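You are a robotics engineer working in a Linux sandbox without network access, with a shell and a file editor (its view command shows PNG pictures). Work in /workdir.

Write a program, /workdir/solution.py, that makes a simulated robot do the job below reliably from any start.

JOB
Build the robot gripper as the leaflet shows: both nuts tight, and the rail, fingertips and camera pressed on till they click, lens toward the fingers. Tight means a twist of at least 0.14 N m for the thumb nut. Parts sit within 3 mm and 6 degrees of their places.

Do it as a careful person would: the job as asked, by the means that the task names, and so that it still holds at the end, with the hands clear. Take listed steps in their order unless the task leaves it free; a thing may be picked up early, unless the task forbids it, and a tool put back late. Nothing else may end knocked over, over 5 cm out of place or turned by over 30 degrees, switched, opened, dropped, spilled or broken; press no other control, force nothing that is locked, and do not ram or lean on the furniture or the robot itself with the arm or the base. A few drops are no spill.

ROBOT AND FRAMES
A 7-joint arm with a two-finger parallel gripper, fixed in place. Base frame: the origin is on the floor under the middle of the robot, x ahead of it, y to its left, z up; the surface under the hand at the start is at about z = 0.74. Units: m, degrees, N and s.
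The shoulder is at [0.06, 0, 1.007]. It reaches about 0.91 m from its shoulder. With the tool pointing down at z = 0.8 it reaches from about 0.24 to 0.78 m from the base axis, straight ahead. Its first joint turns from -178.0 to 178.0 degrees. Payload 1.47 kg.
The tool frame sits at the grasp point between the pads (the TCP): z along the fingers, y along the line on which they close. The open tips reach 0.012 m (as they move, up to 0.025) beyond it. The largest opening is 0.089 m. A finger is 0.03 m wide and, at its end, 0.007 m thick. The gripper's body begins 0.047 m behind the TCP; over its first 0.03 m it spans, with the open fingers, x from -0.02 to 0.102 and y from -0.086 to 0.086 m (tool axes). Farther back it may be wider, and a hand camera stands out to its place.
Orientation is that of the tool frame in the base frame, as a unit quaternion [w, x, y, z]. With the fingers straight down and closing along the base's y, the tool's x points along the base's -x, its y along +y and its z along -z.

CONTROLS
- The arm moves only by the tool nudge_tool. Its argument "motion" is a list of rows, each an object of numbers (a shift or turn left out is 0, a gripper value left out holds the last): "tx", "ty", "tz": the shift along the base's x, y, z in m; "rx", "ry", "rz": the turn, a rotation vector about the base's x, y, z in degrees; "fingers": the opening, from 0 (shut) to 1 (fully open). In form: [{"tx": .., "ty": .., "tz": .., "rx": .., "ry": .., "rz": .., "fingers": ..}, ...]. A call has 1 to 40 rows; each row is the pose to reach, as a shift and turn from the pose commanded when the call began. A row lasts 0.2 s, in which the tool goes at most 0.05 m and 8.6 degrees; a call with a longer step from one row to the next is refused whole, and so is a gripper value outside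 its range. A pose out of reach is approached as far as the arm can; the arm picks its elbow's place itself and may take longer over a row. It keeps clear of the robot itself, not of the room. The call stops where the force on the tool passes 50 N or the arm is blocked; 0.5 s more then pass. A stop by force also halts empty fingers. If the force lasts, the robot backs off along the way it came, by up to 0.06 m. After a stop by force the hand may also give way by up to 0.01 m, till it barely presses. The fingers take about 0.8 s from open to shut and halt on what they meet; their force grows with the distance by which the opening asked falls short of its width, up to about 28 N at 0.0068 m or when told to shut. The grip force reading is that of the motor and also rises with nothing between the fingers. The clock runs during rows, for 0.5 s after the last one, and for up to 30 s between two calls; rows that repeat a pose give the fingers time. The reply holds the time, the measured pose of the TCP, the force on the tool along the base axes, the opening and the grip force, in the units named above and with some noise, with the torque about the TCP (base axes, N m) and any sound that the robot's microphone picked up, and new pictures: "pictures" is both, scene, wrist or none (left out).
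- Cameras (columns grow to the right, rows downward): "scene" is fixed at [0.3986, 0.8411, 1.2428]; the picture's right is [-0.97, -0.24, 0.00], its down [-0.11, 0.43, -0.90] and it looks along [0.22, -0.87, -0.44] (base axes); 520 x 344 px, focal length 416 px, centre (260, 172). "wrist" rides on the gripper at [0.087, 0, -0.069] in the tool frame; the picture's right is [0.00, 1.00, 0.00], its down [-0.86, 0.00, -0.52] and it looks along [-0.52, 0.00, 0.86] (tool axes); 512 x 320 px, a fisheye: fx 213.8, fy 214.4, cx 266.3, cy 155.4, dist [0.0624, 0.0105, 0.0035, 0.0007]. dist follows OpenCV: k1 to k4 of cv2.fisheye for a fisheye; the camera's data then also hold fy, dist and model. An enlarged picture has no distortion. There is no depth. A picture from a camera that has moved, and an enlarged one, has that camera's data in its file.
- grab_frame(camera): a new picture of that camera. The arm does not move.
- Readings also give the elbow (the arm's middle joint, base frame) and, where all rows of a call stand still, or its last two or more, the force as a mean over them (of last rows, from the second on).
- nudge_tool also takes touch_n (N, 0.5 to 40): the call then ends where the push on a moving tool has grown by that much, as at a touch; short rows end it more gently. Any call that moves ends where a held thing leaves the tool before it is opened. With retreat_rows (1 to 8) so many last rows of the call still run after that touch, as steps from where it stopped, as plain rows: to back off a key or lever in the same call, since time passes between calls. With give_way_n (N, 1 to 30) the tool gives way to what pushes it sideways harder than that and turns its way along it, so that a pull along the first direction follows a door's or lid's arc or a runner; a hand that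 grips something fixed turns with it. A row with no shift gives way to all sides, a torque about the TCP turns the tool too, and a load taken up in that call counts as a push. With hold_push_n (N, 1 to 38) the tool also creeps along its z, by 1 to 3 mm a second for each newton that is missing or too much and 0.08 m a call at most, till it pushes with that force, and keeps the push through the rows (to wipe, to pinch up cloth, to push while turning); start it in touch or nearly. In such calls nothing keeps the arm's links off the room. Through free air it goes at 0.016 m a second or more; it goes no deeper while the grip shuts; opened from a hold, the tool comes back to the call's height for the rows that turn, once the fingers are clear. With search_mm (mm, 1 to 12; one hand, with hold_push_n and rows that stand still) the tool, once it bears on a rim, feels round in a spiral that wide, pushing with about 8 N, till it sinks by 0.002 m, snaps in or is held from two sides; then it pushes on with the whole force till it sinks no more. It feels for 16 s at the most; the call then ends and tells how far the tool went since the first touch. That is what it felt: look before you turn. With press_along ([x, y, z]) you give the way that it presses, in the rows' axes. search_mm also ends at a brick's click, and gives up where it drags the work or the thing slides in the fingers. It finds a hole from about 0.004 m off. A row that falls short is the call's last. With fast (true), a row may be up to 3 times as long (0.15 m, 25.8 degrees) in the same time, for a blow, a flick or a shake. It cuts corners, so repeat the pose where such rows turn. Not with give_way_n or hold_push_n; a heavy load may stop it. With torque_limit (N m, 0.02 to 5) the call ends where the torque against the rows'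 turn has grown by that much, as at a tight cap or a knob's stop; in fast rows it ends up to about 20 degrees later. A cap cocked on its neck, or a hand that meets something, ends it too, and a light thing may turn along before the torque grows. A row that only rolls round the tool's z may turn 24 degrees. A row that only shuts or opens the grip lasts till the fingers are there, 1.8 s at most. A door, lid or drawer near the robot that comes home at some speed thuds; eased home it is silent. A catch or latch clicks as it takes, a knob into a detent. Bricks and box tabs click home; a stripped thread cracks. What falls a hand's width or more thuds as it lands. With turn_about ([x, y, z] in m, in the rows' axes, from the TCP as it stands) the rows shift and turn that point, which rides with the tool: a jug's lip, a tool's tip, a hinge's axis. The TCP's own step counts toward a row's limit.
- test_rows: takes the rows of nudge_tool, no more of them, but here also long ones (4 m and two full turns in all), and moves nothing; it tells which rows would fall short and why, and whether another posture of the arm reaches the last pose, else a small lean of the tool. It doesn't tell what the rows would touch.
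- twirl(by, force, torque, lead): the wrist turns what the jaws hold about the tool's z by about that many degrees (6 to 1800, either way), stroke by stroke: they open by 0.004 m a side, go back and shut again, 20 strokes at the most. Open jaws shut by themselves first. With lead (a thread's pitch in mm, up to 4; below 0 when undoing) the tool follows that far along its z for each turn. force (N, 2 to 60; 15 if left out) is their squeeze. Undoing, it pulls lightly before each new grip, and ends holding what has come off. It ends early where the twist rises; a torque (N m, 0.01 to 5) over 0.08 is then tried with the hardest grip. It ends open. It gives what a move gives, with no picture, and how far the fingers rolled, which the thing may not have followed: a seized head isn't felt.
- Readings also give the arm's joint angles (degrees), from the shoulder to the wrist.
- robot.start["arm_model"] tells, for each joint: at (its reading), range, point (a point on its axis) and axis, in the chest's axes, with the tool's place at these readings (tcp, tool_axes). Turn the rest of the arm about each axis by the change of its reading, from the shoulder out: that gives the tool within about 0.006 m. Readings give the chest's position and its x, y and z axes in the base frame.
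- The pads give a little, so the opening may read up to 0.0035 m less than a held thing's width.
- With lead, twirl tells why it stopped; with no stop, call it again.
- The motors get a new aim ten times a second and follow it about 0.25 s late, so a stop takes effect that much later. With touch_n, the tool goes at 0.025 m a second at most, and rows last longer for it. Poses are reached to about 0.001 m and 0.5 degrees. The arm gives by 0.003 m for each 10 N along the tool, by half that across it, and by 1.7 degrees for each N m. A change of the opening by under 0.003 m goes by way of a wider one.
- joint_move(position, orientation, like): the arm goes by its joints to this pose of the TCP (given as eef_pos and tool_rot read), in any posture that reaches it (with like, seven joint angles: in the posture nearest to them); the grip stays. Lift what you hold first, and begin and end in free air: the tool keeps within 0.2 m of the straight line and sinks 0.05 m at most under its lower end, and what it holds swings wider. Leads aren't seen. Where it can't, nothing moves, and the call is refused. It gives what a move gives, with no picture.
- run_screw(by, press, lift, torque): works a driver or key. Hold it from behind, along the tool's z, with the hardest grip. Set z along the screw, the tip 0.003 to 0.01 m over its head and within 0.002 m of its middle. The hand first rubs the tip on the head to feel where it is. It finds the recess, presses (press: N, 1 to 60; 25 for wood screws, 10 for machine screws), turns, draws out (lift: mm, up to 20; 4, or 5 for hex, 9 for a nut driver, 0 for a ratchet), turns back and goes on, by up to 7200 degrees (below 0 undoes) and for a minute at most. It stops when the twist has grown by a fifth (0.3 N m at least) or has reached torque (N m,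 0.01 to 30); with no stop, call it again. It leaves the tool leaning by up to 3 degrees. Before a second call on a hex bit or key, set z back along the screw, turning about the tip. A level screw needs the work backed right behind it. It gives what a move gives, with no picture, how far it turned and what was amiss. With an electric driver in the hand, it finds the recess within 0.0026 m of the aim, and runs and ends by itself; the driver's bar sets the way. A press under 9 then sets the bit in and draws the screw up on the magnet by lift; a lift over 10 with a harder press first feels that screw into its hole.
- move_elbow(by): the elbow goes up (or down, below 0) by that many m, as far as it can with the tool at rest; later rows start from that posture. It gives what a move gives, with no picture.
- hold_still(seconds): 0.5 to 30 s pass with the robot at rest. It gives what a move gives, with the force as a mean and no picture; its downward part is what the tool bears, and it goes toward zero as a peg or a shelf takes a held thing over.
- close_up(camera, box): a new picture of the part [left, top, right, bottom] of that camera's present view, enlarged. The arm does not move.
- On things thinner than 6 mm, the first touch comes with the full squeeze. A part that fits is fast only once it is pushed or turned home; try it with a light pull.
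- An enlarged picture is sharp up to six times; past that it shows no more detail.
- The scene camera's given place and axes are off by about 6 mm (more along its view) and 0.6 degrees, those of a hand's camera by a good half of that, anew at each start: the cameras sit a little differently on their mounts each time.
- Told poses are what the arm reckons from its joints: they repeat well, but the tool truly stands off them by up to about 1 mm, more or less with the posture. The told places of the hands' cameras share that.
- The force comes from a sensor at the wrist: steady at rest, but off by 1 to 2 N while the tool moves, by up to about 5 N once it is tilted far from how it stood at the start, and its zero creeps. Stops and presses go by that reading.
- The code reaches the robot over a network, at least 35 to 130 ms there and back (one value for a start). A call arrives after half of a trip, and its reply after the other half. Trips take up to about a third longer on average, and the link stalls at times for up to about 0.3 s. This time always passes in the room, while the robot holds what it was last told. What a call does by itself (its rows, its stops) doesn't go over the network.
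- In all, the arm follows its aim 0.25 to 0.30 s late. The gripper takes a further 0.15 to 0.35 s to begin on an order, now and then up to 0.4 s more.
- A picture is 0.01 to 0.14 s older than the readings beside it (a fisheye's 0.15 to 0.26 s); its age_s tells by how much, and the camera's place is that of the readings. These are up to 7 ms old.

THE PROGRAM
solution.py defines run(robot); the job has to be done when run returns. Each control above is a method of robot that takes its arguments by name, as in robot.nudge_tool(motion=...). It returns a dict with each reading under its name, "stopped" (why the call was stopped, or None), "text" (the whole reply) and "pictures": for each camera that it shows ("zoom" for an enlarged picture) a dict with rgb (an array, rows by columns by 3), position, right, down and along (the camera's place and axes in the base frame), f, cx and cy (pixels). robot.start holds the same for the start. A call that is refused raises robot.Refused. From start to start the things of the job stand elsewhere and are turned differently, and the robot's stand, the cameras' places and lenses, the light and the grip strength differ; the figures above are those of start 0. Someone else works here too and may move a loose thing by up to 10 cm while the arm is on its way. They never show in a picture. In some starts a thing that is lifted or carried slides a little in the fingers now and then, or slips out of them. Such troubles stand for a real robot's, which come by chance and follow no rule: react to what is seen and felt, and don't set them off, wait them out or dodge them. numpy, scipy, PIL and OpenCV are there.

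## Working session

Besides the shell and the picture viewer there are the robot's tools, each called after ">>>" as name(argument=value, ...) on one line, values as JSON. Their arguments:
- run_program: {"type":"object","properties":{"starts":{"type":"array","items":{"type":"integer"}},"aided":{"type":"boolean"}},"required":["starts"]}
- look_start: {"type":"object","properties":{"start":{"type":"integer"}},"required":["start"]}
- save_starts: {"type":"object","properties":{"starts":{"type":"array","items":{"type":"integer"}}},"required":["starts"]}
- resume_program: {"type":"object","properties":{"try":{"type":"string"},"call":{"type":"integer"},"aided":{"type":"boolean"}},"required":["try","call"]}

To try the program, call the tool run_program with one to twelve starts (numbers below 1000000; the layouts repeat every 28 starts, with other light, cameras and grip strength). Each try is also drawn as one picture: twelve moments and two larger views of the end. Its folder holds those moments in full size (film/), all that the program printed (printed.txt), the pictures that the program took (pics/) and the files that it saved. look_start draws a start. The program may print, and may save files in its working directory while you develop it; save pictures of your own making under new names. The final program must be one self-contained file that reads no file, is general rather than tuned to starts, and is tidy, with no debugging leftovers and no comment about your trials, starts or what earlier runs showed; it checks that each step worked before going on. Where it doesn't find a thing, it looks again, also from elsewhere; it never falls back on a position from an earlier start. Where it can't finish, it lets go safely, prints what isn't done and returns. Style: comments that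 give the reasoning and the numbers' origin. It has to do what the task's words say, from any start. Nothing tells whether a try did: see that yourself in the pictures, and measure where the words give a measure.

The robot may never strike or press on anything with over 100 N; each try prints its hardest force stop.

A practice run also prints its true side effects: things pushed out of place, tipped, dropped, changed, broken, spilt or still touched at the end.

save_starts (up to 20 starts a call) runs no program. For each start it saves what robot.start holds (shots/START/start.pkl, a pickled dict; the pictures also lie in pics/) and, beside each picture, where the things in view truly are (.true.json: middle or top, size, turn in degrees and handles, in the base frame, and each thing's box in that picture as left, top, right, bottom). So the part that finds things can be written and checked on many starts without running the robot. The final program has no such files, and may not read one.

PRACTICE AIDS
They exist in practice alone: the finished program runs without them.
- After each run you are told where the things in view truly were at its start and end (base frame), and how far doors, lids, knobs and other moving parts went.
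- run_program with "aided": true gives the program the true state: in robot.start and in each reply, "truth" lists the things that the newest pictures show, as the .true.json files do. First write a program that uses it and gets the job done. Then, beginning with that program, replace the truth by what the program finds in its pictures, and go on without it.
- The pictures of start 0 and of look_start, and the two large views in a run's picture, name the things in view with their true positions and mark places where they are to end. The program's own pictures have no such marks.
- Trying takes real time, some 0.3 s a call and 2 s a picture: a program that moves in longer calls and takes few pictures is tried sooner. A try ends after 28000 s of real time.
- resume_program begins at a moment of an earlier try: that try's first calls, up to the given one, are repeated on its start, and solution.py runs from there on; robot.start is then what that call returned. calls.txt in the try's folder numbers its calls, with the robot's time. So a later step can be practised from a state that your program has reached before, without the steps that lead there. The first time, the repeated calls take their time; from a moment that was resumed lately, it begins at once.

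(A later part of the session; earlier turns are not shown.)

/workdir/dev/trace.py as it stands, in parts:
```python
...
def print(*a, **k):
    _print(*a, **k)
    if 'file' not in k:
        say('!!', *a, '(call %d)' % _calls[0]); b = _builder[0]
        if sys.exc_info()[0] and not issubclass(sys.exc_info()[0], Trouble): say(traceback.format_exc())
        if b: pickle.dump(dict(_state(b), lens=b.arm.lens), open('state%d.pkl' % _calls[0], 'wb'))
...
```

```bash
cd /workdir && cat src/i_grasp.py src/k_plan.py
```

```text
# ---------------------------------------------------------------------------
# Grasps: which hold serves both where a part lies and where it is to go
# ---------------------------------------------------------------------------

# The fingers stand this much wider than a part while they go round it.
PLAY = 0.009
# Leaning further than this, the wrist would come down to the things on the table.
MOST_LEAN = 56
# From this far back along the fingers (mm) the camera sees a part past the fingertips.
HOVER = 55


def struck(boxes, points, places):
    """For each of the places, whether the boxes (mm), shifted there, hold any of the points."""
    hit = np.zeros(len(places), bool)
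    for low, high in np.moveaxis(np.array(boxes) * MM, -1, 1) if len(places) else ():
        near = points[((points > low + places.min(0)) & (points < high + places.max(0))).all(1)] - places[:, None]
        hit |= ((near > low) & (near < high)).all(-1).any(-1)
    return hit


class Grasps:
    """All the ways to hold a kind: the tool's pose in the part's frame, the width held, the pads' overlap, and a cost."""

    def __init__(self, kind):
        rows = [row for grip in kind.grips for row in self.of_grip(kind, grip)]
        self.tools, self.widths, self.overlaps, self.costs = (np.concatenate(column) for column in zip(*rows))

    @staticmethod
    def of_grip(kind, grip):
        width, face = round(grip.size[1], 4), grip.size[0] * grip.size[2]
        share = (np.arange(14) + 0.5) / 14 - 0.5
        patch = np.array([(u * grip.size[0], 0, v * grip.size[2]) for u in share for v in share])
        depth, side = np.array(list(itertools.product([*range(5, 12), *range(12, 38, 2)], (0, 6, -6, 12, -12)))).T * MM
        # The hand keeps 1 to 2 mm from the part, but for the pads' faces, which are meant to touch.
        fingers, rest = swept_boxes(width + 3.5 * MM, min(width + PLAY, FULL_GAP))
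        boxes = [np.add(box, ((-1.2, 1.2), (-1, 1), (0, 2))) for box in fingers + rest]
        points = apply(inverse(grip.frame), kind.points)
        for angle, flip in itertools.product(range(0, 360, 5), (0, 180)):
            rot = turn('y', angle) @ turn('z', flip)
            x, _, z = (patch @ rot).T
            tip = depth - np.abs(rot[:, 2]) @ (grip.size * (0.5, 0, 0.5))
            # A pad is 29 mm wide and 42 mm long, and its corners are round.
            ahead = tip[:, None] - 0.8 * MM - z
            aside = 14.5 * MM - np.abs(x - side[:, None])
            held = (ahead > 0) & (ahead < 42 * MM) & (aside > 0) & (ahead + aside > 2.5 * MM)
            area = held.mean(1) * face
            keep = np.flatnonzero(area > min(18e-6, 0.4 * face))
            places = np.c_[side, 0 * side, tip - tip_reach(width)][keep]
            tools = np.tile(grip.frame @ pose(rot), (len(keep), 1, 1))
            tools[:, :3, 3] += places @ (grip.frame[:3, :3] @ rot).T
            free = ~struck(boxes, points @ rot, places)
            middle = apply(grip.frame, held @ patch / np.maximum(1, held.sum(1))[:, None])
            lever = np.linalg.norm(middle - kind.weight_at, axis=1)
            cost = grip.cost + 2.5 * (1 - np.minimum(1, area / min(face, 300e-6))) ** 2 + 8 * lever + 40 * np.abs(side)
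            overlap = 14.5 * MM + x.max() - np.abs(side)
            yield tools[free], np.full(free.sum(), width), overlap[keep][free], (cost + 5 * depth)[keep][free]


grasps_of = functools.cache(Grasps)


def lean_of(tools):
    return np.degrees(np.arccos(np.clip(-tools[..., 2, 2], -1, 1)))


def strain(tools):
    """What these poses cost the arm; infinite where it can't take them, or can't hover behind them."""
    _, radius, _, _, _, roll = np.moveaxis(polar(tools), -1, 0)
    lean, reach = lean_of(tools), np.minimum(spare_reach(tools), spare_reach(tools @ at(z=-HOVER)) + 0.002)
    tucked = np.linalg.norm((wrist_of(tools) - SHOULDER)[..., :2], axis=-1)
    cost = (lean / 25) ** 2 + 0.02 * lean + (roll / 130) ** 4 + (roll / 250) ** 2
    cost += 40 * np.maximum(0, 0.03 - reach) + 15 * np.maximum(0, 0.22 - tucked)
    # In line with the forearm or bent up from it, the hand could turn the wrist over.
    way = toward_elbow(wrist_of(tools))
    under = unit(way[..., 2:] * way - UP)
    bend = np.hypot(np.maximum(0, (tools[:, :3, 2] * under).sum(1)), (tools[:, :3, 2] * np.cross(way, under)).sum(1))
    cost += 10 * np.maximum(0, 0.4 - bend)
    # The last joint turns 175 degrees either way; a sideways lean uses some of that.
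    return np.where((reach > 0.006) & (tucked > 0.13) & (radius > 0.2) & (np.abs(roll) < 168 - 0.5 * lean), cost, np.inf)


def upright_ways(kind, places, lean):
    """For each place of a part and each grasp, whether the hand leans no further, and sideways by 37 degrees at most."""
    ups = places[:, 2, :3] @ grasps_of(kind).tools[:, :3, :3]
    return ((np.abs(ups[..., 1]) < 0.6) & (ups[..., 2] <= 1e-3 - math.cos(math.radians(lean)))).T


def lying_ways(kind, rest):
    """The cost of each grasp of a part that lies on an empty table, wherever that is."""
    grasps = grasps_of(kind)
    costs = np.full(len(grasps.costs), np.inf)
    for place in rest @ np.array(kind.twins):
        for width in np.unique(grasps.widths):
            index = np.flatnonzero(upright_ways(kind, place[None], MOST_LEAN)[0] & (grasps.widths == width))
            tools = place @ grasps.tools[index]
            fingers, body = (box_points(boxes, 200) @ tools[:, 2, :3].T + tools[:, 2, 3]
                             for boxes in swept_boxes(width, min(width + PLAY, FULL_GAP)))
            free = (fingers.min(0) > 1.3 * MM) & (body.min(0) > 7 * MM)
            costs[index[free]] = np.minimum(costs[index[free]], (lean_of(tools[free]) / 25) ** 2)
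    return costs


lying_ways_of = functools.cache(lambda kind: [lying_ways(kind, rest) for rest in kind.rests])


class Stance:
    """What each grasp costs with the part in a given pose. Clearance is tested only when asked for."""

    def __init__(self, kind, T, relief, lean=MOST_LEAN, only=None, skews=(0,)):
        self.grasps, self.relief = grasps_of(kind), relief
        # A skewed grasp comes at the part turned about the vertical; the closing pads swing it round.
        middle = apply(T, kind.centre)
        self.places = np.array([twisted(T @ twin, np.radians([0, 0, 0, 0, 0, skew]), middle)
                                for skew in skews for twin in kind.twins])
        self.skews = np.repeat(np.abs(skews), len(kind.twins))
        self.play = PLAY + 2 * kind.radius * np.sin(np.radians(self.skews))
        ways = upright_ways(kind, self.places, lean)
        place, grasp = np.nonzero(ways if only is None else ways & only)
        self.costs = np.full(ways.shape, np.inf)
        tools = self.places[place] @ self.grasps.tools[grasp]
        # A first, cheap test: the fingertips' corners must be above the table.
        tips = np.array([tip_reach(width) for width in np.unique(self.grasps.widths)])
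        tips = tips[np.searchsorted(np.unique(self.grasps.widths), self.grasps.widths[grasp])]
        lowest = tools[:, 2, 3] + tips * tools[:, 2, 2] - 0.016 * np.abs(tools[:, 2, 0]) - self.floor(T, kind)
        keep = (lowest > 1.2 * MM) & (self.grasps.widths[grasp] + self.play[place] < FULL_GAP + 0.004)
        # A skew takes each face aside, and it must not miss its pad.
        keep &= self.grasps.widths[grasp] * np.radians(0.75 * self.skews[place]) < self.grasps.overlaps[grasp]
        if keep.any():
            self.costs[place[keep], grasp[keep]] = strain(tools[keep]) + 0.1 * self.skews[place[keep]]
        self.tested = np.zeros(len(self.grasps.costs), bool)
        self.level = min(self.floor(T, kind) - TABLE_Z, 0.002)

    @staticmethod
    def floor(T, kind):
        return apply(T, kind.corners)[:, 2].min()

    def place(self, grasp):
        return self.places[self.costs[:, grasp].argmin()]

    def tool(self, grasp):
        return self.place(grasp) @ self.grasps.tools[grasp]

    def opening(self, grasp):
        return min(FULL_GAP, self.grasps.widths[grasp] + self.play[self.costs[:, grasp].argmin()])

    def test(self, index):
        """Test the hand's clearance in these grasps, at the part and where it hovers before it."""
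        index = index[~self.tested[index]]
        self.tested[index] = True
        place, grasp = np.nonzero(np.isfinite(self.costs[:, index]))
        grasp = index[grasp]
        openings = np.c_[self.grasps.widths[grasp], np.minimum(FULL_GAP, self.grasps.widths[grasp] + self.play[place])]
        for pair in np.unique(openings, axis=0):
            alike_rows = np.flatnonzero((openings == pair).all(1))
            for rows in np.array_split(alike_rows, 1 + len(alike_rows) // 300):
                tools = self.places[place[rows]] @ self.grasps.tools[grasp[rows]]
                # The relief's table is the nominal one; the part's own underside tells the true height.
                tools[:, 2, 3] -= self.level * (self.level < 0.002)
                spare = np.minimum(self.relief.spare(tools, *pair), self.relief.spare(tools @ at(z=-HOVER - 3), *pair))
                self.costs[place[rows], grasp[rows]] += np.where(spare > 0.9 * MM, 0, np.inf)


def best_grasps(stances, extra=0.0, limit=math.inf):
    """The cheapest grasp under the limit that serves in all the stances, and its cost; both as lists of one or none."""
    base = stances[0].grasps.costs + extra
    for batch in itertools.count(1):
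        total = base + sum(stance.costs.min(0) for stance in stances)
        order = np.flatnonzero(total < limit)
        order = order[np.argsort(total[order])]
        tested = np.logical_and.reduce([stance.tested[order] for stance in stances])
        if tested[:1].all():
            return order[:1], total[order[:1]]
        for stance in stances:
            stance.test(order[~tested][:min(20 * batch, 300)])


# ---------------------------------------------------------------------------
# Planning a part's way to its seat: at once, or set down for a better hold
# ---------------------------------------------------------------------------

# What it costs to set a part down and take it anew, in the units of the grasps' costs.
REGRASP = 3.0

# The post and the finger barely stand, so they are stood against the foot's side. These are their poses before a
# wall that runs along x, with the side to which they would fall turned to it.
BRACED = {POST: at(y=-6), FINGER: at(y=-7, yaw=-90)}

# The tool's pose and opening at the part, the part's pose in the tool frame, and the width held. The part goes to a
# stop on the table, where brace may point to a wall or it may be let go aslant; or else to its seat, where it arrives
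# in the like turn twin.
Move = collections.namedtuple('Move', 'cost thing tool opening hold width stop brace twin aslant', defaults=[False])
# The shut fingers' pose behind a part or just over it, their way from there, and whether they are to bear on it.
Push = collections.namedtuple('Push', 'cost thing tool way on_top')


def move_of(cost, thing, here, grasp, stop=None, brace=None, twin=None):
    return Move(cost, thing, here.tool(grasp), here.opening(grasp), inverse(here.grasps.tools[grasp]),
                here.grasps.widths[grasp], stop, brace, twin)


def is_braced(kind, rest):
    return kind in BRACED and rest[2, 2] > 0.999


def stop_costs(kind):
    """The cost of setting a part down in each of its rests; one that topples easily costs more."""
    return np.array([REGRASP + (1 if is_braced(kind, rest) else (10 / kind.steadiness(rest[:3, :3])) ** 2)
                     for rest in kind.rests])


def onward_costs(kind, seated):
    """For each rest and each grasp: what the way on to the seat costs once the part is lifted from that rest."""
    lying, own = np.array(lying_ways_of(kind)), grasps_of(kind).costs
    onward = np.tile(seated, (len(lying), 1))
    for _ in range(3):
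        through = lying + (stop_costs(kind) + (own + lying + onward).min(1))[:, None]
        onward = np.array([np.minimum(seated, np.delete(through, k, 0).min(0)) for k in range(len(lying))])
    return onward


def free_spots(scene, relief, thing):
    """Bare places for a part, well within reach: first roomy ones near its way to the foot, and far from the brink."""
    cells = scene.cells[scene.open_cells() & (scene.table.inside(scene.cells) > thing.kind.radius + 0.03)]
    grid, step = relief.maps[8]
    room = cv2.distanceTransform((grid < TABLE_Z + MM).astype(np.uint8), cv2.DIST_L2, 5) * step * MM
    room = room[tuple(((cells[:, :2] - relief.CORNER) / (step * MM)).astype(int).T)] - thing.kind.radius
    radius = np.linalg.norm((cells - SHOULDER)[:, :2], axis=1)
    way = sum(np.linalg.norm((cells - other.middle)[:, :2], axis=1) for other in (thing, *scene.of(FOOT)))
    cost = way + 12 * np.maximum(0, 0.05 - room) + 5 * np.maximum(0, np.abs(radius - 0.46) - 0.08)
    cost += 6 * np.maximum(0, 0.13 - scene.table.inside(cells))
    spots = []
    for k in np.argsort(cost):
        if room[k] > 0.004 and 0.28 < radius[k] < 0.68 and all(math.dist(cells[k], p) > 0.07 for p in spots + scene.blocked):
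            spots.append(cells[k])
    return spots


def stops(kind, rest, spots, foot, relief):
    """Ways to set a part down in a rest, the cheapest first: a further cost, the pose, and the way to its brace."""
    if is_braced(kind, rest) and foot:
        for (yaw, half), x in itertools.product(((0, 55), (90, 84.9), (-90, 84.9), (180, 55)), (0, 20, -20, 40, -40)):
            wall = foot.pose @ at(yaw=yaw) @ at(x, -half)
            T, brace = wall @ BRACED[kind], wall[:3, 1]
            # The part must have room there, and to come in from the front.
            points = apply(T, kind.points)
            if min(relief.above(points - 0.004 * brace, 1), relief.above(points - 0.018 * brace, 8)) > -0.001:
                yield 0, T, brace
    upright = sum(np.allclose(rest[2, :3], (rest @ twin)[2, :3], atol=0.01) for twin in kind.twins)
    for count, spot in enumerate(spots):
        for yaw in np.arange(0, 360 / upright, 30) + heading(spot - SHOULDER):
            yield 0.25 * count + 30 * is_braced(kind, rest), pose(turn('z', yaw), spot) @ rest, None


def staged_moves(scene, relief, thing, here, seated, foot):
    """Moves that set the part down where it can be taken for its seat, or at least nearer to that."""
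    kind, own = thing.kind, here.grasps.costs
    lying, onward = np.array(lying_ways_of(kind)), onward_costs(kind, seated)
    if thing.staged:
        # It lies well within reach already, so to lay it down the same way again must lead straight to its seat.
        onward[kind.rest_of(thing.pose[2, :3])] = seated
    hopes = (own + here.costs.min(0) + lying).min(1) + stop_costs(kind) + (own + lying + onward).min(1)
    best, spots = math.inf, free_spots(scene, relief, thing)[:14]
    for k in np.argsort(hopes):
        useful = np.isfinite(lying[k]) & (np.isfinite(here.costs.min(0)) | np.isfinite(onward[k]))
        for extra, T, brace in stops(kind, kind.rests[k], spots, foot, relief):
            if hopes[k] + 1.5 * extra >= best:
                break
            stop, cost = Stance(kind, T, relief, only=useful), stop_costs(kind)[k] + extra
            grasps, costs = best_grasps([here, stop], limit=best - cost)
            if len(grasps):
                _, further = best_grasps([stop], onward[k], limit=best - cost - costs[0])
                if len(further):
                    best = cost + costs[0] + further[0]
                    yield move_of(best, thing, here, grasps[0], stop.place(grasps[0]), brace)


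def misgivings(tools, failed):
    """What these poses of the tool, in a part's frame, cost more for being within 18 degrees and 8 mm of failed ones."""
    return sum(2.0 * ((tools[:, :3, :3] * tool[:3, :3]).sum((1, 2)) > 2.9)
               * (np.linalg.norm(tools[:, :3, 3] - tool[:3, 3], axis=1) < 0.008) for tool in failed)


def stances_of(thing, relief, failed):
    """The ways to take a part where it is: first square to it, then ever more askew."""
    for skews in ((0,), (12, -12), (24, -24)):
        here = Stance(thing.kind, thing.pose, relief, skews=skews)
        here.costs += misgivings(here.grasps.tools, failed)
        here.test(np.flatnonzero(np.isfinite(here.costs.min(0))))
        yield here


def seated_stance(kind, seat, relief, lean):
    there = Stance(kind, seat, relief, lean)
    there.test(np.flatnonzero(np.isfinite(there.costs.min(0))))
    return there


def can_take(thing, relief):
    return any(len(best_grasps([Stance(thing.kind, thing.pose, relief, skews=(skew,))])[0]) for skew in (0, 12, -12))


def plan_move(scene, thing, seat, lean, haste=0.0, ahead=None):
    """The next move for a part, or None. Haste makes a further stop dearer.

    With ahead, the shapes that will be built before its turn comes, the part is only moved to a stop,
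    and one where it won't be in the way of the work.
    """
    kind, relief = thing.kind, scene.relief(thing)
    later = Relief(scene.shapes(thing) + ahead, scene.table) if ahead else relief
    there = seated_stance(kind, seat, later, lean)
    for here in stances_of(thing, relief, scene.failed[kind]):
        grasps, costs = best_grasps([here, there]) if ahead is None and not here.skews.any() else ([], [])
        moves = [move_of(cost - haste, thing, here, grasp, twin=inverse(seat) @ there.place(grasp))
                 for grasp, cost in zip(grasps, costs)]
        least = (here.grasps.costs + here.costs.min(0)).min() + (there.grasps.costs + there.costs.min(0)).min()
        if not moves or moves[0].cost > least + REGRASP:
            moves += staged_moves(scene, later, thing, here, there.costs.min(0), ahead is None and scene.of(FOOT)[0])
        if moves:
            return min(moves, key=lambda move: move.cost)
    return None


@functools.cache
def basins(kind):
    """Directions of a part that may be upward as it is let go, the rest that it then rolls into, and the margin (degrees)."""
    ups = ends = unit(RANDOM.normal(size=(2500, 3)))
    arms = kind.weight_at - kind.corners
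    for _ in range(150):
        # It rolls over its lowest corner, the way that lets its weight sink.
        arm = arms[(ends @ arms.T).argmax(1)]
        ends = unit(ends - 0.025 * unit(arm - (arm * ends).sum(1, keepdims=True) * ends))
    rests = kind.rest_of(ends)
    return ups, rests, np.degrees(np.arccos(np.where(rests == rests[:, None], -1, ups @ ups.T).max(1)))


def plan_tip(scene, thing, seat, lean):
    """A move that lets a part go aslant, just over the table, to roll into a better rest; or None.

    It serves thin parts, which can't be set down cleanly by a leaning hand, and those that lean on other things.
    """
    kind, relief = thing.kind, scene.relief(thing)
    grasps, (ups, rests, margins) = grasps_of(kind), basins(kind)
    worth = (grasps.costs + lying_ways_of(kind) + onward_costs(kind, seated_stance(kind, seat, relief, lean).costs.min(0))).min(1)
    # A rest that leads nowhere is still the better, the nearer it is to the usual one.
    worth = np.minimum(worth, [40 - 10 * rest[2, :3] @ kind.usual[2, :3] for rest in kind.rests]) + stop_costs(kind)
    present = np.inf if thing.doubt is TILTED else worth[kind.rest_of(thing.pose[2, :3])]
    slants = [turn('y', -lean) @ turn('z', spin) @ DOWN for lean in (0, 20, 30, 40, 48, 55) for spin in range(0, 360, 45)]
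    for here in stances_of(thing, relief, scene.failed[kind]):
        costs, options = grasps.costs + here.costs.min(0), []
        for grasp in [grasp for grasp in np.argsort(costs)[:1500:3] if costs[grasp] < np.inf]:
            rots = slants @ grasps.tools[grasp, :3, :3].T
            near = (rots[:, 2] @ ups.T).argmax(1)
            hand = np.vstack(hand_points(grasps.widths[grasp], min(FULL_GAP, grasps.widths[grasp] + PLAY)))
            lows = [(rots[:, 2] @ points.T).min(1) for points in (kind.corners, apply(grasps.tools[grasp], hand))]
            fall = np.maximum(0, lows[0] - lows[1])
            cost = costs[grasp] + worth[rests[near]] + 400 * fall + (25 / margins[near]) ** 2
            options += [(cost[k], grasp, rots[k]) for k in np.flatnonzero((worth[rests[near]] < present) & (margins[near] > 9))]
        moves, spots = [], free_spots(scene, relief, thing)[:6]
        for (cost, grasp, rot), (count, spot) in itertools.product(sorted(options, key=lambda o: o[0])[:30], enumerate(spots)):
            places = np.array([pose(turn('z', yaw), spot) @ kind.resting(rot) for yaw in range(0, 360, 30)])
            tools, width = places @ grasps.tools[grasp], grasps.widths[grasp]
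            total = cost + strain(tools) + 0.25 * count + 400 * np.maximum(0, -relief.spare(tools, width, width + PLAY))
            moves.append(move_of(total.min(), thing, here, grasp, places[total.argmin()])._replace(aslant=True))
        if any(move.cost < np.inf for move in moves):
            return min(moves, key=lambda move: move.cost)
    return None


# The lengths by which a part may be slid, and by how much a push must better its place.
MARKS, LEAST_GAIN = np.arange(0, 0.16, 0.003)[:, None], 0.015


def sliding_ways(scene, thing):
    """The directions in which a part could slide, each with the shifts that it can have before it runs into something."""
    body = apply(thing.pose, thing.kind.points[::3]) + 0.002 * UP
    others = [other for other in scene.things if other is not thing and math.dist(other.middle, thing.middle) < 0.45]
    for angle in heading(thing.middle - SHOULDER) + np.arange(0, 360, 15):
        shifts = MARKS * turn('z', angle)[:, 0]
        inside = sum(other.kind.occupies(apply(inverse(other.pose), body + shifts[:, None])).sum(1) for other in others)
        # It may touch something at first.
        yield shifts[:np.argmin(np.r_[inside <= inside[0], False])]


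def way_out(scene, thing):
    """The least shift that takes a held part 8 mm clear of all that is taller. Lifted, it might catch under that."""
    relief, width = scene.relief(), round(thing.width, 3)
    lid = apply(thing.pose, thing.kind.points[::3]) * (1, 1, 0) + (thing.corners[:, 2].max() + 0.002) * UP
    found = []
    for shifts in sliding_ways(scene, thing) if relief.above(lid, 8) < 0 else ():
        tools = np.array([raised(shifted(scene.arm.tool, shift), 2) for shift in shifts[:20]])
        free = np.cumprod(relief.spare(tools, width, width) > 0)
        found += list(shifts[np.flatnonzero(free * (relief.above(lid + shifts[:20, None], 8) > 0))])
    return min(found, key=np.linalg.norm, default=None)


def push_ways(scene, thing, relief):
    """The directions in which a part could be pushed, each with what its place would gain at the marks along it."""
    body = apply(thing.pose, thing.kind.points[::3])
    fixed = np.vstack([apply(other.pose, other.kind.points[::3]) for other in scene.things if other not in scene.loose()])
    fixed = KDTree(fixed[fixed[:, 2] > body[:, 2].min() + 0.008, :2])
    for shifts in sliding_ways(scene, thing):
        places = thing.middle + shifts
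        # With the tool upright the arm reaches 0.72 m from its shoulder; to 0.65 m is near enough.
        badness = np.maximum(0, np.linalg.norm((places - SHOULDER)[:, :2], axis=1) - 0.65)
        badness += np.maximum(0, 0.06 - fixed.query(places[:, :2])[0]) + np.maximum(0, 0.08 - scene.table.inside(places))
        heights = relief.above(body + shifts[:, None], 8)
        gains = (badness[0] - badness)[:np.argmin(np.r_[heights > min(0, heights[0]) - 0.002, False])]
        if gains.max() > LEAST_GAIN:
            yield unit(shifts[1]), gains


def push_stances(scene, thing, relief):
    """Free poses of the shut hand that have its lowest edge in a part or on it, at its middle or toward an end.

    Each comes with its cost, and with whether it is on the part.
    """
    weight, floor = apply(thing.pose, thing.kind.weight_at), thing.corners[:, 2].min()
    end = max(thing.corners - weight, key=lambda arm: math.hypot(*arm[:2]))
    own = Relief([(thing.kind, thing.pose)], scene.table)
    rots = np.array([turn('z', heading(weight - SHOULDER) + yaw) @ turn('y', -lean) @ turn('z', spin) @ DOWN
                     for yaw, lean in itertools.product(range(0, 360, 15), (0, 15, 30, 38, 46, 54))
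                     for spin in ((0, 90, 180, -90) if lean else (0,))])
    lowest = np.c_[np.sign(rots[:, 2, :2].round(3)) * (-0.016, -0.007), np.full(len(rots), tip_reach(0))]
    for share, height in itertools.product((0, 0.8, -0.8), (floor + 0.0025, weight[2] + 0.002, None)):
        point = np.r_[(weight + share * end)[:2], height or floor]
        tools = np.array([pose(rot, point - rot @ edge) for rot, edge in zip(rots, lowest)])
        if height is None:
            tools[:, 2, 3] -= own.spare(tools, 0, 0)
        # To drag by friction is the last resort.
        costs = strain(tools) + 3 * np.abs(rots[:, 2, 1]) + (abs(share) + 100 * (height - floor) if height else 12)
        costs += 1.5 * (relief.over(tools, hand_points(0, 0)[0], 8) < 0)
        free = np.isfinite(costs) & (relief.spare(tools, 0, 0) > MM)
        yield from ((cost, tool, height is None) for cost, tool in zip(costs[free], tools[free]))


def behind(thing, tool, way):
    """The shut hand's pose, drawn back against the way till it is clear of the part; None unless it meets it in 15 mm."""
    fingers = apply(tool, box_points([np.add(box, [(-2, 2), (-2, 2), (0, -1.5)]) for box in hand_boxes(0)[0]], 3))
    shifts = (0.015 - MARKS[:45]) * way
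    touched = thing.kind.occupies(apply(inverse(thing.pose), fingers + shifts[:, None])).any(1)
    back = touched[5:].argmin()
    return shifted(tool, shifts[5 + back]) if touched[back:5 + back].any() and not touched[5 + back] else None


def plan_push(scene, thing):
    """A push with the shut fingers, behind a part, in its hole or on it, that brings it nearer or into the open; or None."""
    relief, best = scene.relief(thing), Push(np.inf, thing, None, None, False)
    options = [(cost - 60 * gains.max(), tool, on_top, way, gains) for (cost, tool, on_top), (way, gains)
               in itertools.product(push_stances(scene, thing, relief), push_ways(scene, thing, relief))]
    options.sort(key=lambda option: option[0])
    for hope, tool, on_top, way, gains in options[:5000] + [option for option in options[5000:] if option[2]][:500]:
        if hope > best.cost:
            break
        tool = raised(tool, 3) if on_top else behind(thing, tool, way)
        if tool is not None and relief.spare(np.array([tool, tool @ at(z=-HOVER)]), 0, 0).min() > MM:
            tools = np.array([raised(shifted(tool, step), -4 * on_top) for step in MARKS[:len(gains)] * way])
            gained = gains * np.cumprod(np.isfinite(strain(tools)) & (relief.spare(tools, 0, 0) > MM))
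            cost = hope + 60 * (gains.max() - gained.max())
            cost += np.sum(misgivings(inverse(thing.pose) @ tool[None], scene.failed[thing.kind]))
            if gained.max() > LEAST_GAIN and cost < best.cost:
                best = Push(cost, thing, tool, MARKS[gained.argmax()] * way, on_top)
    return best if best.cost < np.inf else None


def plan_rest(scene, thing):
    """A place on the table for a part as it is held now: in one of its rests, or else just as it hangs."""
    kind, relief = thing.kind, scene.relief(thing)
    width, found = round(thing.width, 3), []
    rests = [(rest @ twin, cost + (rest is not kind.usual) + 30 * is_braced(kind, rest))
             for rest, cost in zip(kind.rests, stop_costs(kind)) for twin in kind.twins[:4]
             if lean_of(rest @ twin @ inverse(thing.hold)) < MOST_LEAN + 5]
    rests.append((kind.resting(DOWN @ thing.hold[:3, :3]), 25))
    for (count, spot), (rest, cost) in itertools.product(enumerate(free_spots(scene, relief, thing)[:10]), rests):
        places = np.array([pose(turn('z', yaw), spot) @ rest for yaw in range(0, 360, 30)])
        tools = places @ inverse(thing.hold)
        # After a slide the fingers may reach lower than the part, which then has to fall the rest of the way.
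        falls = np.maximum(0, -relief.spare(tools, width, width + PLAY))
        found += zip(strain(tools) + cost + 0.2 * count + 1000 * falls, places)
    cost, place = min(found, key=lambda f: f[0], default=(np.inf, None))
    if cost == np.inf:
        raise Trouble(f'there is no place to set the {kind.name} down')
    return place
```

```bash
cd /workdir && grep -A1 '^  #' runs/022_start73/trace.txt | grep -v '^--' | paste - - | sed -E 's/ +/ /g' | awk '{print}' | sed -E 's/ -> went[^z]*/ /; s/F\[[^]]*\]//; s/\] \[[^]]*\]$/]/' | awk -F'#' '{split($2,a," "); if (a[1]>=68 && a[1]<=135) print}' | cut -c1-190
```

```text
 j [38.1, 30.7, -26.3, 110.5, 20.0, 43.3, 150.1] [0.01, -0.05, 0.0]	 #69 t528 1r d[0. 0. 0.] f0.34 z787.7  gap30.0
 #70 t530 3r d[ 0.1 -0.3 35. ] z823.0  gap30.0	== servo try 0 (call 70) cpu 20
 #71 t533 move_elbow by=0.2 z822.9  gap30.0	 #72 t540 33r d[-59. 319.3 28.7] f0.42 -> went[-59.5 319.5 28.7] z851.6 F[-0.9 -0.2 -0.2] gap37.3
 wide v25 servo: share 0.99 n187 d[ 0.2 -0.4 -0. ] r[ 0. -0. -0.]	 #74 t544 14r d[ -0.2 -0.2 -55. ] touch_n=4 z796.4  gap37.3
 #75 t545 1r d[0. 0. 0.] f0.00 z796.4  gap28.1	 put_in servo 
 #76 t546 move_elbow by=0.2 z796.5  gap28.1	 #77 t550 18r d[ 54.2 -380.7 60.9] -> went[ 53.6 -379.2 64.4] z860.9 F[-0.4 0.2 -1. ] gap0.0 STOP row 18: the held thing left the tool
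!! At the servo: the servo left the fingers. (call 77)	 #78 t552 7r d[-102.9 -26. 117.1] f1.00 z978.8  gap88.8
 detect(1 scans): new []; missing ['servo']	 #80 t555 6r d[120.2 70.3 -0.2] f1.00 z978.8  gap88.8
 detect(2 scans): new []; missing ['servo']	 #82 t557 6r d[ 17.3 -47. -33.3] f1.00 z945.0  gap88.8
 #84 t560 14r d[-37.5 -32.4 -0. ] f1.00 z945.0  gap88.8	 #86 t565 21r d[ 5.2 69.8 -0. ] f1.00 -> went[ 5.5 69.6 0.1] z945.1 F[-0.5 0. -0.2] gap88.8
 #88 t569 14r d[-37.4 -32.4 -0. ] f1.00 z945.3  gap88.8	 examine servo reach 0.11 v28-31: share 0.01 at [580.46 69.97 831.1 ] up [-0. -0.01 1. ] flat
 #90 t592 21r d[-192.2 -10.1 33. ] f1.00 z977.6  gap88.8	 detect(3 scans): new []; missing ['servo']
 #92 t594 9r d[ 253.6 -119.8 0.1] f1.00 z977.7  gap88.8	 detect(3 scans): new []; missing ['servo']
 #94 t597 10r d[-70.8 332.6 0.1] f1.00 z977.9  gap88.8	 detect(3 scans): new []; missing ['servo']
 #96 t598 move_elbow by=0.2 z978.0  gap88.8	 #97 t602 13r d[ -92.8 -445.7 0. ] f1.00 -> went[ -92.7 -445.4 0.4] z978.4 F[-0.2 -0.1 0. ] gap88.8
 detect(3 scans): new []; missing ['servo']	 #99 t610 10r d[140.4 241.3 -99.2] f1.00 z879.2  gap88.8
 #101 t613 14r d[-37.4 -32.5 -0.1] f1.00 z879.1  gap88.8	 #103 t618 21r d[ 5.2 69.9 -0. ] f1.00 -> went[ 5.6 70.8 0.5] z879.6 F[-0.4 0. -0.2] gap88.8
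 #105 t622 14r d[-37.4 -32.5 -0.2] f1.00 z878.6  gap88.8	 examine servo reach 0.11 v36-39: share 0.0 at [549.23 73.1 749.84] up [0.49 0.22 0.85] flat
 #107 t636 move_elbow by=0.2 z878.8  gap88.8	 #108 t641 18r d[-142.2 205.1 99.2] f1.00 -> went[-142.2 204.6 98.8] z977.6 F[-0.3 -0.1 0.1] gap88.8
 detect(3 scans): new []; missing ['servo']	 #110 t642 move_elbow by=0.2 z977.5  gap88.8
 #111 t646 17r d[ 300.1 -553.1 0.5] f1.00 z978.7  gap88.8	 detect(3 scans): new []; missing ['servo']
 #113 t649 11r d[-352.3 122.6 -0.2] f1.00 z977.9  gap88.8	 detect(3 scans): new []; missing ['servo']
 #115 t652 11r d[287.3 207.3 0. ] f1.00 z977.7  gap88.8	 detect(3 scans): new ['servo r0.69 z754 up[-1. -0. -0.]']; missing []
 #117 t655 8r d[ 157. 111. -123.] f1.00 z854.5  gap88.8	 #119 t659 14r d[-34.9 -31.9 0.4] f1.00 -> went[-34.8 -32.3 1.2] z855.7 F[-0.4 0.2 0.2] gap88.8
 #121 t664 21r d[ 2.6 69.1 -0.4] f1.00 z855.1  gap88.8	 #123 t667 14r d[-35. -31.7 0.2] f1.00 -> went[-34.9 -31.7 0.1] z855.2 F[-0.2 0. -0.1] gap88.8
 examine servo reach 0.04 v44-47: share 0.92 at [731.85 171.31 754. ] up [ 1. -0. 0.] flat	 #125 t675 move_elbow by=0.2 z855.6  gap88.8
 #126 t680 21r d[-145.4 -103.8 8.3] f1.00 z863.4  gap88.8	 wide v48 build: share 0.90 n690 d[ 0. -0.3 -0.7] r[ 0. 0. -0.1]
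 #128 t684 11r d[127.6 118.4 -57.2] f0.48 z807.1  gap42.2	 j [65.0, 48.9, -53.2, 110.2, -59.6, 1.5, 113.5]
 #130 t687 14r d[ 40.5 -13.7 -35.5] touch_n=4 z770.8  gap42.2	 j [55.8, 56.6, -48.2, 100.7, -55.9, 0.9, 111.5]
 #131 t688 1r d[0. 0. 0.] f0.00 z771.0  gap34.0	 j [55.9, 56.6, -48.3, 100.7, -55.8, 0.9, 111.6]
 #132 t690 move_elbow by=0.2 z771.0  gap34.0	 #133 t695 24r d[-240. 102. 23.] -> went[-239.7 102.3 23. ] z794.0 F[-0.3 -0.2 -0.3] gap34.0
 fit v50 servo: share 1.00 n81 d[-0.8 0. -0.4] r[-0.1 1.8 0.1]	 #135 t698 11r d[ -0.1 0.6 -12.2] touch_n=3 z781.6  gap34.0
```

```bash
cd /workdir && python - <<'EOF'
import re,glob,numpy as np
for f in sorted(glob.glob('runs/02[02]_*/trace.txt')):
    J=np.array([eval(m) for m in re.findall(r'\n     j (\[[^\]]*\])',open(f).read())])
    print(f.split('/')[1],len(J),'min',J.min(0).round(),'max',J.max(0).round(),'|j3|>45: %d'%(abs(J[:,2])>45).sum())
EOF
cat src/h_room.py; cat dev/trace.py | head -120
```

```text
020_start14 24 min [ -81.    5.  -63.  116.   -5.  -68. -171.] max [112.  47.  58. 175. 124.  45. 175.] |j3|>45: 8
020_start16 6 min [ -68.   33.  -38.   81.    8.   12. -135.] max [ 22.  56.  24. 102. 103.  52. 166.] |j3|>45: 0
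020_start18 15 min [ -30.    2.  -55.   93. -122.  -42.  -15.] max [ 47.  52.   2. 160.  52.  36. 160.] |j3|>45: 5
020_start20 28 min [ -62.  -30. -111.  139. -120.  -27. -156.] max [119.  63.  78. 168. 175.  38. 150.] |j3|>45: 23
020_start21 17 min [ -40.  -42.  -89.  109.   -0.  -31. -162.] max [ 96.  50.  13. 156. 162.  78. 168.] |j3|>45: 5
020_start24 24 min [ -10.   -9.  -34.   72.  -20.  -10. -169.] max [ 95.  63.  68. 170. 141.  47.  56.] |j3|>45: 1
020_start25 3 min [ 62.  16. -42. 143. -10.   8.  46.] max [ 62.  16. -41. 143.  -9.   8.  46.] |j3|>45: 0
020_start6 7 min [ -28.   18.  -28.  114.  109.   27. -169.] max [  18.   39.   43.  142.  125.   51. -138.] |j3|>45: 0
022_start59 6 min [ 10.   5. -41. 118.  -2.  29.  14.] max [ 54.  29.  10. 145.  29.  43. 176.] |j3|>45: 0
022_start65 20 min [   2.  -62. -142.  131.  -43.  -41. -138.] max [121.  22.  12. 175. 112.  36. 174.] |j3|>45: 4
022_start66 13 min [   2.    4.  -35.   93. -104.   18.   13.] max [ 42.  41.  18. 131.  27.  52. 172.] |j3|>45: 0
022_start68 17 min [ -49.    7.  -63.   76.  -37.  -34. -164.] max [ 57.  52.  13. 152. 123.  59. 176.] |j3|>45: 7
022_start69 19 min [ -79.  -21.  -34.  114. -128.  -28.  -32.] max [ 53.  28. 102. 158.  63.  51. 176.] |j3|>45: 6
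022_start70 18 min [ -65.    1.  -63.  117.   -6.  -68. -163.] max [106.  45.  30. 175. 121.  43. 176.] |j3|>45: 5
022_start71 17 min [ -13.  -15.  -45.  118. -121.   25.  -33.] max [ 71.  26.   4. 151.  22.  78. 175.] |j3|>45: 1
022_start73 93 min [-176.  -99.  -53.   51.  -60.    1. -168.] max [ 65.  57. 147. 171. 148.  78. 176.] |j3|>45: 83
022_start75 9 min [ -27.    4.  -39.  113.   -0.   30. -144.] max [ 53.  36.   7. 146. 127.  43. 176.] |j3|>45: 0
022_start77 18 min [ -24.   -9.  -46.  110.    7.    0. -167.] max [ 40.  35.  21. 145. 166.  48. 175.] |j3|>45: 2
022_start78 14 min [ -25.   10.  -46.  116. -123.   39. -164.] max [ 51.  33.  10. 157. 100.  55. 175.] |j3|>45: 1
022_start83 6 min [  9.   1. -49. 131.  -2.  28. -35.] max [ 55.  22.  10. 150.  29.  38. 175.] |j3|>45: 2


# ---------------------------------------------------------------------------
# Keeping clear of things
# ---------------------------------------------------------------------------

def box_points(boxes, spacing):
    """Points on the faces of boxes (mm), at most so far apart."""
    points = []
    for box in boxes:
        axes = [np.linspace(a, b, 1 + math.ceil((b - a) / spacing)) for a, b in box]
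        grid = np.stack(np.meshgrid(*axes, indexing='ij'), -1).reshape(-1, 3)
        points.append(grid[(grid[..., None] == np.array(box)).any((1, 2))])
    return np.vstack(points) * MM


def swept_boxes(shut, wide):
    """The hand's boxes, grown to all that they pass through between two openings."""
    return [[[(min(a[0], b[0]), max(a[1], b[1])) for a, b in zip(*pair)] for pair in zip(*group)]
            for group in zip(hand_boxes(shut), hand_boxes(wide))]


@functools.cache
def hand_points(shut, wide):
    fingers, rest = swept_boxes(shut, wide)
    return box_points(fingers, 4), box_points(rest, 15)


def toward_elbow(wrist):
    """The forearm's direction. The elbow stands above the line to the shoulder, by the triangle of the two links."""
    home = unit(SHOULDER - wrist)
    span = np.minimum(np.linalg.norm(SHOULDER - wrist, axis=1, keepdims=True), ARM_SPAN)
    cosine = np.clip((FOREARM ** 2 + span ** 2 - (ARM_SPAN - FOREARM) ** 2) / (2 * FOREARM * span), -1, 1)
    return home * cosine + unit(UP - home[:, 2:] * home) * np.sqrt(1 - cosine ** 2)


def forearm_points(tools):
    """Points along the wrist and the forearm, which are about 0.055 m thick around them.

    The wrist's bend may also hang straight below the hand's axis.
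    """
    axis, wrist = tools[:, :3, 2], wrist_of(tools)
    back, way = tools[:, :3, 3] - HAND_LENGTH * axis, toward_elbow(wrist)
    hanging = back - WRIST_OFFSET * unit(UP - axis[:, 2:] * axis) * (axis[:, 2:] > -0.9)
    return np.stack([back, hanging, wrist, wrist + 0.07 * way, wrist + 0.14 * way, wrist + 0.21 * way], 1)


class Relief:
    """The height of whatever stands at each point of the table, on a grid of 1 mm.

    What is above the relief can also leave straight upward, so one test serves a pose and the way to it.
    """
    CORNER, SHAPE = np.array([-0.2, -1.1]), (1400, 2200)

    def __init__(self, things, table):
        top, self.table = np.full(self.SHAPE, TABLE_Z, np.float32), table
        for solid, T in things:
            for prism in solid.prisms:
                if prism.colour:
                    self.paint(top, prism, T)
        self.maps = {1: (cv2.dilate(top, np.ones((3, 3))), 1)}
        coarse = cv2.dilate(top, np.ones((5, 5)))[2::4, 2::4].copy()
        cells = self.CORNER + (np.moveaxis(np.indices(coarse.shape), 0, -1) + 0.5) * 4 * MM
        coarse[table.inside(cells, walls_only=True) < 0] = 2.0
        for margin in (8, 20, 56):
            brush = cv2.getStructuringElement(cv2.MORPH_ELLIPSE, (margin // 2 + 1,) * 2)
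            self.maps[margin] = (cv2.dilate(coarse, brush), 4)

    def paint(self, top, prism, T):
        corners = apply(T, prism.corners())
        low = np.clip(((corners.min(0)[:2] - self.CORNER) / MM).astype(int), 0, self.SHAPE)
        high = np.clip(((corners.max(0)[:2] - self.CORNER) / MM).astype(int) + 1, 0, self.SHAPE)
        x, y = (self.CORNER[k] + (np.arange(low[k], high[k]) + 0.5) * MM for k in (0, 1))
        ceiling, floor = np.full((len(x), len(y)), np.inf), np.full((len(x), len(y)), -np.inf)
        faces = np.vstack([np.c_[prism.normals, 0 * prism.offsets], UP, -UP]) @ prism.frame @ T[:3, :3].T
        for (a, b, c), d in zip(faces, (faces @ corners.T).max(1)):
            height = (d - a * x[:, None] - b * y) / (c if abs(c) > 1e-5 else 1e-5)
            if c > -1e-5:
                ceiling = np.minimum(ceiling, height)
            else:
                floor = np.maximum(floor, height)
        window = top[low[0]:high[0], low[1]:high[1]]
        window[...] = np.where(ceiling > floor, np.maximum(window, ceiling), window)

    def above(self, points, margin):
        """The least height of each row of points over what stands within margin (mm) of them."""
        grid, step = self.maps[margin]
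        index = np.clip(((points[..., :2] - self.CORNER) / (step * MM)).astype(int), 0, np.array(grid.shape) - 1)
        return (points[..., 2] - grid[index[..., 0], index[..., 1]]).min(-1)

    def over(self, tools, points, margin):
        """The same for points that ride on the tool."""
        return self.above(points @ tools[:, :3, :3].transpose(0, 2, 1) + tools[:, None, :3, 3], margin)

    def spare(self, tools, shut, wide):
        """How much lower the hand could be: the fingers to the millimetre, the rest with 5 mm in hand."""
        fingers, rest = hand_points(shut, wide)
        return np.minimum.reduce([self.over(tools, fingers, 1), self.over(tools, rest, 8) - 0.005,
                                  self.above(forearm_points(tools), 56) - 0.06])

    def route(self, start, goal, gaps, load, margin=20):
        """A way from polar numbers to a pose. Parts may slip, so it is as low as is safe, and away from the brink.

        The fingers may be anywhere between their gaps, and load holds points of what they carry, in the tool frame.
        Where the arm can't keep the margin (mm) round things, it keeps a smaller one.
        """
        end = polar(goal)
        count = 3 + int(np.abs((end - start) / (1.5, 0.015, 0.03, 4, 4, 6)).max())
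        share = np.linspace(0, 1, count)[:, None]
        fingers, rest = hand_points(*np.sort(gaps).round(2))
        points, ways = np.vstack([fingers[::3], rest, load]), []
        for dip in (0, 0.06, 0.13, 0.22):
            numbers = start + (end - start) * share
            numbers[:, 1] -= np.sin(math.pi * share[:, 0]) ** 0.7 * np.clip(numbers[:, 1] - 0.32, 0, dip)
            tools = np.array([from_polar(row) for row in numbers])
            room = np.minimum(self.over(tools, points, margin), self.above(forearm_points(tools), 56) - 0.055)
            need = 0.75 * margin * MM - room
            steps = [np.linalg.norm(B[:3, 3] - A[:3, 3]) + 0.002 * angle_between(A, B) for A, B in zip(tools, tools[1:])]
            marks = np.r_[0, np.cumsum(steps)]
            # Ramps of one in one, and a level stretch of 20 mm beyond each high place.
            ramps = np.maximum(0, np.abs(marks - marks[:, None]) - 0.02)
            tools[:, 2, 3] = (np.maximum(0, need) + tools[:, 2, 3] - ramps).max(1)
            short = max(0, 0.002 - spare_reach(tools).min())
            brink = np.maximum(0, 0.12 - self.table.inside(tools[:, :3, 3])).mean() if len(load) else 0
            ways.append((tools[:, 2, 3].mean() + 0.2 * dip + 20 * short + 2 * brink, short, tools))
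        _, short, tools = min(ways, key=lambda way: way[0])
        if short < 0.008:
            return [*tools, goal]
        if margin > 8:
            return self.route(start, goal, gaps, load, 8)
        raise Trouble('there is no free way for the hand')


# ======================= dev tracing (never in the final file) =======================
import pickle, os, json, time, traceback, copyreg, sys
_log = open('trace.txt', 'w', buffering=1)
def say(*a): print(*a, file=_log)
np.set_printoptions(precision=2, suppress=True, linewidth=200)
_calls = [0]; _pics = [0]
class Traced:
    def __init__(self, robot): self._r = robot; self.start = robot.start; self.Refused = robot.Refused; self._last = robot.start
    def __getattr__(self, name):
        f = getattr(self._r, name)
        def call(**kw):
            try: r = f(**kw)
            except Exception as e: say('REFUSED', name, e); raise
            _calls[0] += 1
            if name in ('close_up', 'grab_frame', 'test_rows'):
                if r.get('heard'): say('  #%d picture heard %s' % (_calls[0], r['heard']))
                return r
            m = kw.get('motion'); o = {k: v for k, v in kw.items() if k != 'motion'}
            what = name if not m else '%dr d%s%s' % (len(m), np.round([m[-1].get(k, 0) * 1e3 for k in ('tx', 'ty', 'tz')], 1), ' f%.2f' % m[-1]['fingers'] if 'fingers' in m[-1] else '')
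            extra = {k: v for k, v in r.items() if k not in ('t', 'eef_pos', 'tool_rot', 'ft_force', 'ft_torque', 'finger_gap', 'grip_force', 'joint angles', 'elbow', 'chest position', 'chest axes', 'text', 'pictures', 'stopped', 'truth', 'mean force', 'mean torque') and not k.startswith(('joints allow', 'stopped in') + ('out of',) * (name == 'move_elbow'))}
            say('  #%d t%.0f %s %s -> went%s z%.1f F%s gap%.1f%s%s' % (_calls[0], r['t'], what, ' '.join('%s=%s' % kv for kv in o.items() if kv[0] != 'press_along'), np.round((np.array(r['eef_pos']) - self._last['eef_pos']) * 1e3, 1), r['eef_pos'][2] * 1e3,
                np.round(r['ft_force'], 1), r['finger_gap'] * 1e3, ' STOP ' + str(r['stopped']).split(';')[0].replace('stopped in ','').replace('the force on the tool changed by as much as was asked','touch') if r['stopped'] else '', ' ' + str(extra) if extra else ''))
            if name in ('twirl', 'joint_move') or abs(r['joint angles'][4]) > 90 or r['joint angles'][5] < 10: say('     j', r['joint angles'], r['ft_torque'])
            self._last = r
            return r
        return call
_zoom = Arm.zoom
_current = [None]
def _flush():
    v = _current[0]
    if v is not None: cv2.imwrite('v%03d.jpg' % v.number, v.drawn, [cv2.IMWRITE_JPEG_QUALITY, 88])
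def zoom(self, box):
    _flush()
    class R:
        def close_up(s, **kw):
            s.r = robot.close_up(**kw); return s.r
    robot, r = self.robot, R(); self.robot = r
    try: v = _zoom(self, box)
    finally: self.robot = robot
    pic = r.r['pictures']['zoom']; _pics[0] += 1; v.number = _pics[0]
    v.drawn = (255 * (pic['rgb'][:, :, ::-1] / 255.) ** .7).astype(np.uint8).copy()
    cv2.putText(v.drawn, '%d %s' % (v.number, _stage[0]), (4, 16), 0, .55, (0, 255, 255), 2)
    b = _builder[0]
    pickle.dump(dict(pic=pic, tcp=self.tool[:3, 3].copy(), mount=self.mount, gap=self.gap, stage=_stage[0], state=_state(b)), open('v%03d.pkl' % v.number, 'wb'))
    _current[0] = v
    return v
Arm.zoom = zoom
_stage = ['survey']; _builder = [None]; _quiet = [0]
def _logged(f, tag):
    def g(views, group, frame, doubt, *rest):
        _quiet[0] += 1
        try: r = f(views, group, frame, doubt, *rest)
        finally: _quiet[0] -= 1
        if not _quiet[0] and len(views) == 1 and hasattr(views[0], 'drawn') and isinstance(group[0][0], Kind):
            v = views[0]; D = inverse(frame) @ r.motion @ frame
            say('  %s v%d %s: share %.2f n%d d%s r%s' % (tag, v.number, group[0][0].name if len(group) == 1 else 'build', r.share, r.borne, np.round(D[:3, 3] * 1e3, 1), np.round(np.degrees(rotvec(D[:3, :3])), 1)))
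            pts = apply(r.motion, seen_edges(v, group, r.motion, rest[-1])[0])
            for u in v.project(pts): cv2.circle(v.drawn, tuple((u * 16).astype(int)), 12, ((255, 0, 255) if tag == 'fit' else (255, 255, 0)) if len(group) == 1 else (0, 255, 0), -1, cv2.LINE_AA, 4)
        return r
    return g
fit = _logged(fit, 'fit'); wide_fit = _logged(wide_fit, 'wide')
def _hush(owner, name):
    f = getattr(owner, name) if owner else globals()[name]
    def g(*a, **k):
        _quiet[0] += 1
        try: return f(*a, **k)
        finally: _quiet[0] -= 1
    setattr(owner, name, g) if owner else globals().__setitem__(name, g)
_hush(Scene, 'detect'); _hush(None, 'fallen_pose'); _hush(None, 'merit')
def _state(b):
    s = b.scene
    return dict(things=[dict(vars(t), kind=t.kind.name) for t in s.things], held=s.things.index(s.held) if s.held in s.things else None,
                built={n: s.things.index(t) for n, t in b.built.items()}, table=vars(s.table), green=s.green, mount=b.arm.mount,
                lost=[dict(vars(t), kind=t.kind.name) for t in s.lost], sounds=list(b.arm.sounds), failed={k.name: v for k, v in s.failed.items()})
def _announce(name):
    f = getattr(Builder, name)
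    def g(self, *a, **k):
        what = ' '.join(x.name if isinstance(x, Step) else x.kind.name if isinstance(x, Thing) else
                        '%s cost%.1f w%.0f lean%.0f tcp%s' % (x.thing.kind.name, x.cost, x.width * 1e3, lean_of(x.tool), inverse(x.hold)[:3, 3] * 1e3) if isinstance(x, Move) else '%s lean%.0f pull%s' % (x.thing.kind.name, lean_of(x.tool), x.way * 1e3) if isinstance(x, Push) else (x[0] if len(x) == 1 else 'all') if isinstance(x, list) else '' for x in a)
        if name == 'advance':
            say('== %s try %d (call %d) cpu %.0f' % (what, a[1], _calls[0], time.process_time())); pickle.dump(dict(_state(self), lens=self.arm.lens), open('state%d.pkl' % _calls[0], 'wb'))
        else: say(' ' + name, what)
        _stage[0] = name + ' ' + what[:24]
        return f(self, *a, **k)
    setattr(Builder, name, g)
for _n in ('advance', 'take', 'set_down', 'put_in', 'push', 'make_way', 'put_aside', 'inspect', 'peck', 'finish'): _announce(_n)
_init = Builder.__init__
def _binit(self, robot):
    _builder[0] = self
    if RESUME:
        d = pickle.load(open(RESUME, 'rb')); _calls[0] = int(RESUME.split('state')[-1][:-4])
        self.robot = robot; robot.start = dict(robot.start, pictures=dict(wrist=d['lens']))
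        _T = Table.__init__; Table.__init__ = lambda t, p: vars(t).update(d['table'])
        _init(self, robot); s = self.scene
        kinds = {k.name: k for k in [*KIT, LEAFLET]}
        for t in d['things']:
            th = Thing(kinds[t['kind']], t['pose']); vars(th).update(t, kind=th.kind); s.things.append(th)
        self.built = {n: s.things[k] for n, k in d['built'].items()}
        s.green, s.calibrated, self.arm.mount = d['green'], True, d['mount']
        s.survey = lambda: None; s.held = None if d['held'] is None else s.things[d['held']]
        for t in d.get('lost', []):
            th = Thing(kinds[t['kind']], t['pose']); vars(th).update(t, kind=th.kind); s.lost.append(th)
        self.arm.sounds = d.get('sounds', ['snap'] * sum(t.kind in CLICKING for t in self.built.values()))
        s.failed.update({kinds[k]: v for k, v in d.get('failed', {}).items()})
    else: _init(self, robot)
Builder.__init__ = _binit
_print = print
def print(*a, **k):
    _print(*a, **k)
    if 'file' not in k:
        say('!!', *a, '(call %d)' % _calls[0]); b = _builder[0]
        if sys.exc_info()[0] and not issubclass(sys.exc_info()[0], Trouble): say(traceback.format_exc())
        if b: pickle.dump(dict(_state(b), lens=b.arm.lens), open('state%d.pkl' % _calls[0], 'wb'))
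_run = run
def run(robot):
    try: _run(Traced(robot))
    except BaseException: say(traceback.format_exc()); raise
    finally: _flush()
```

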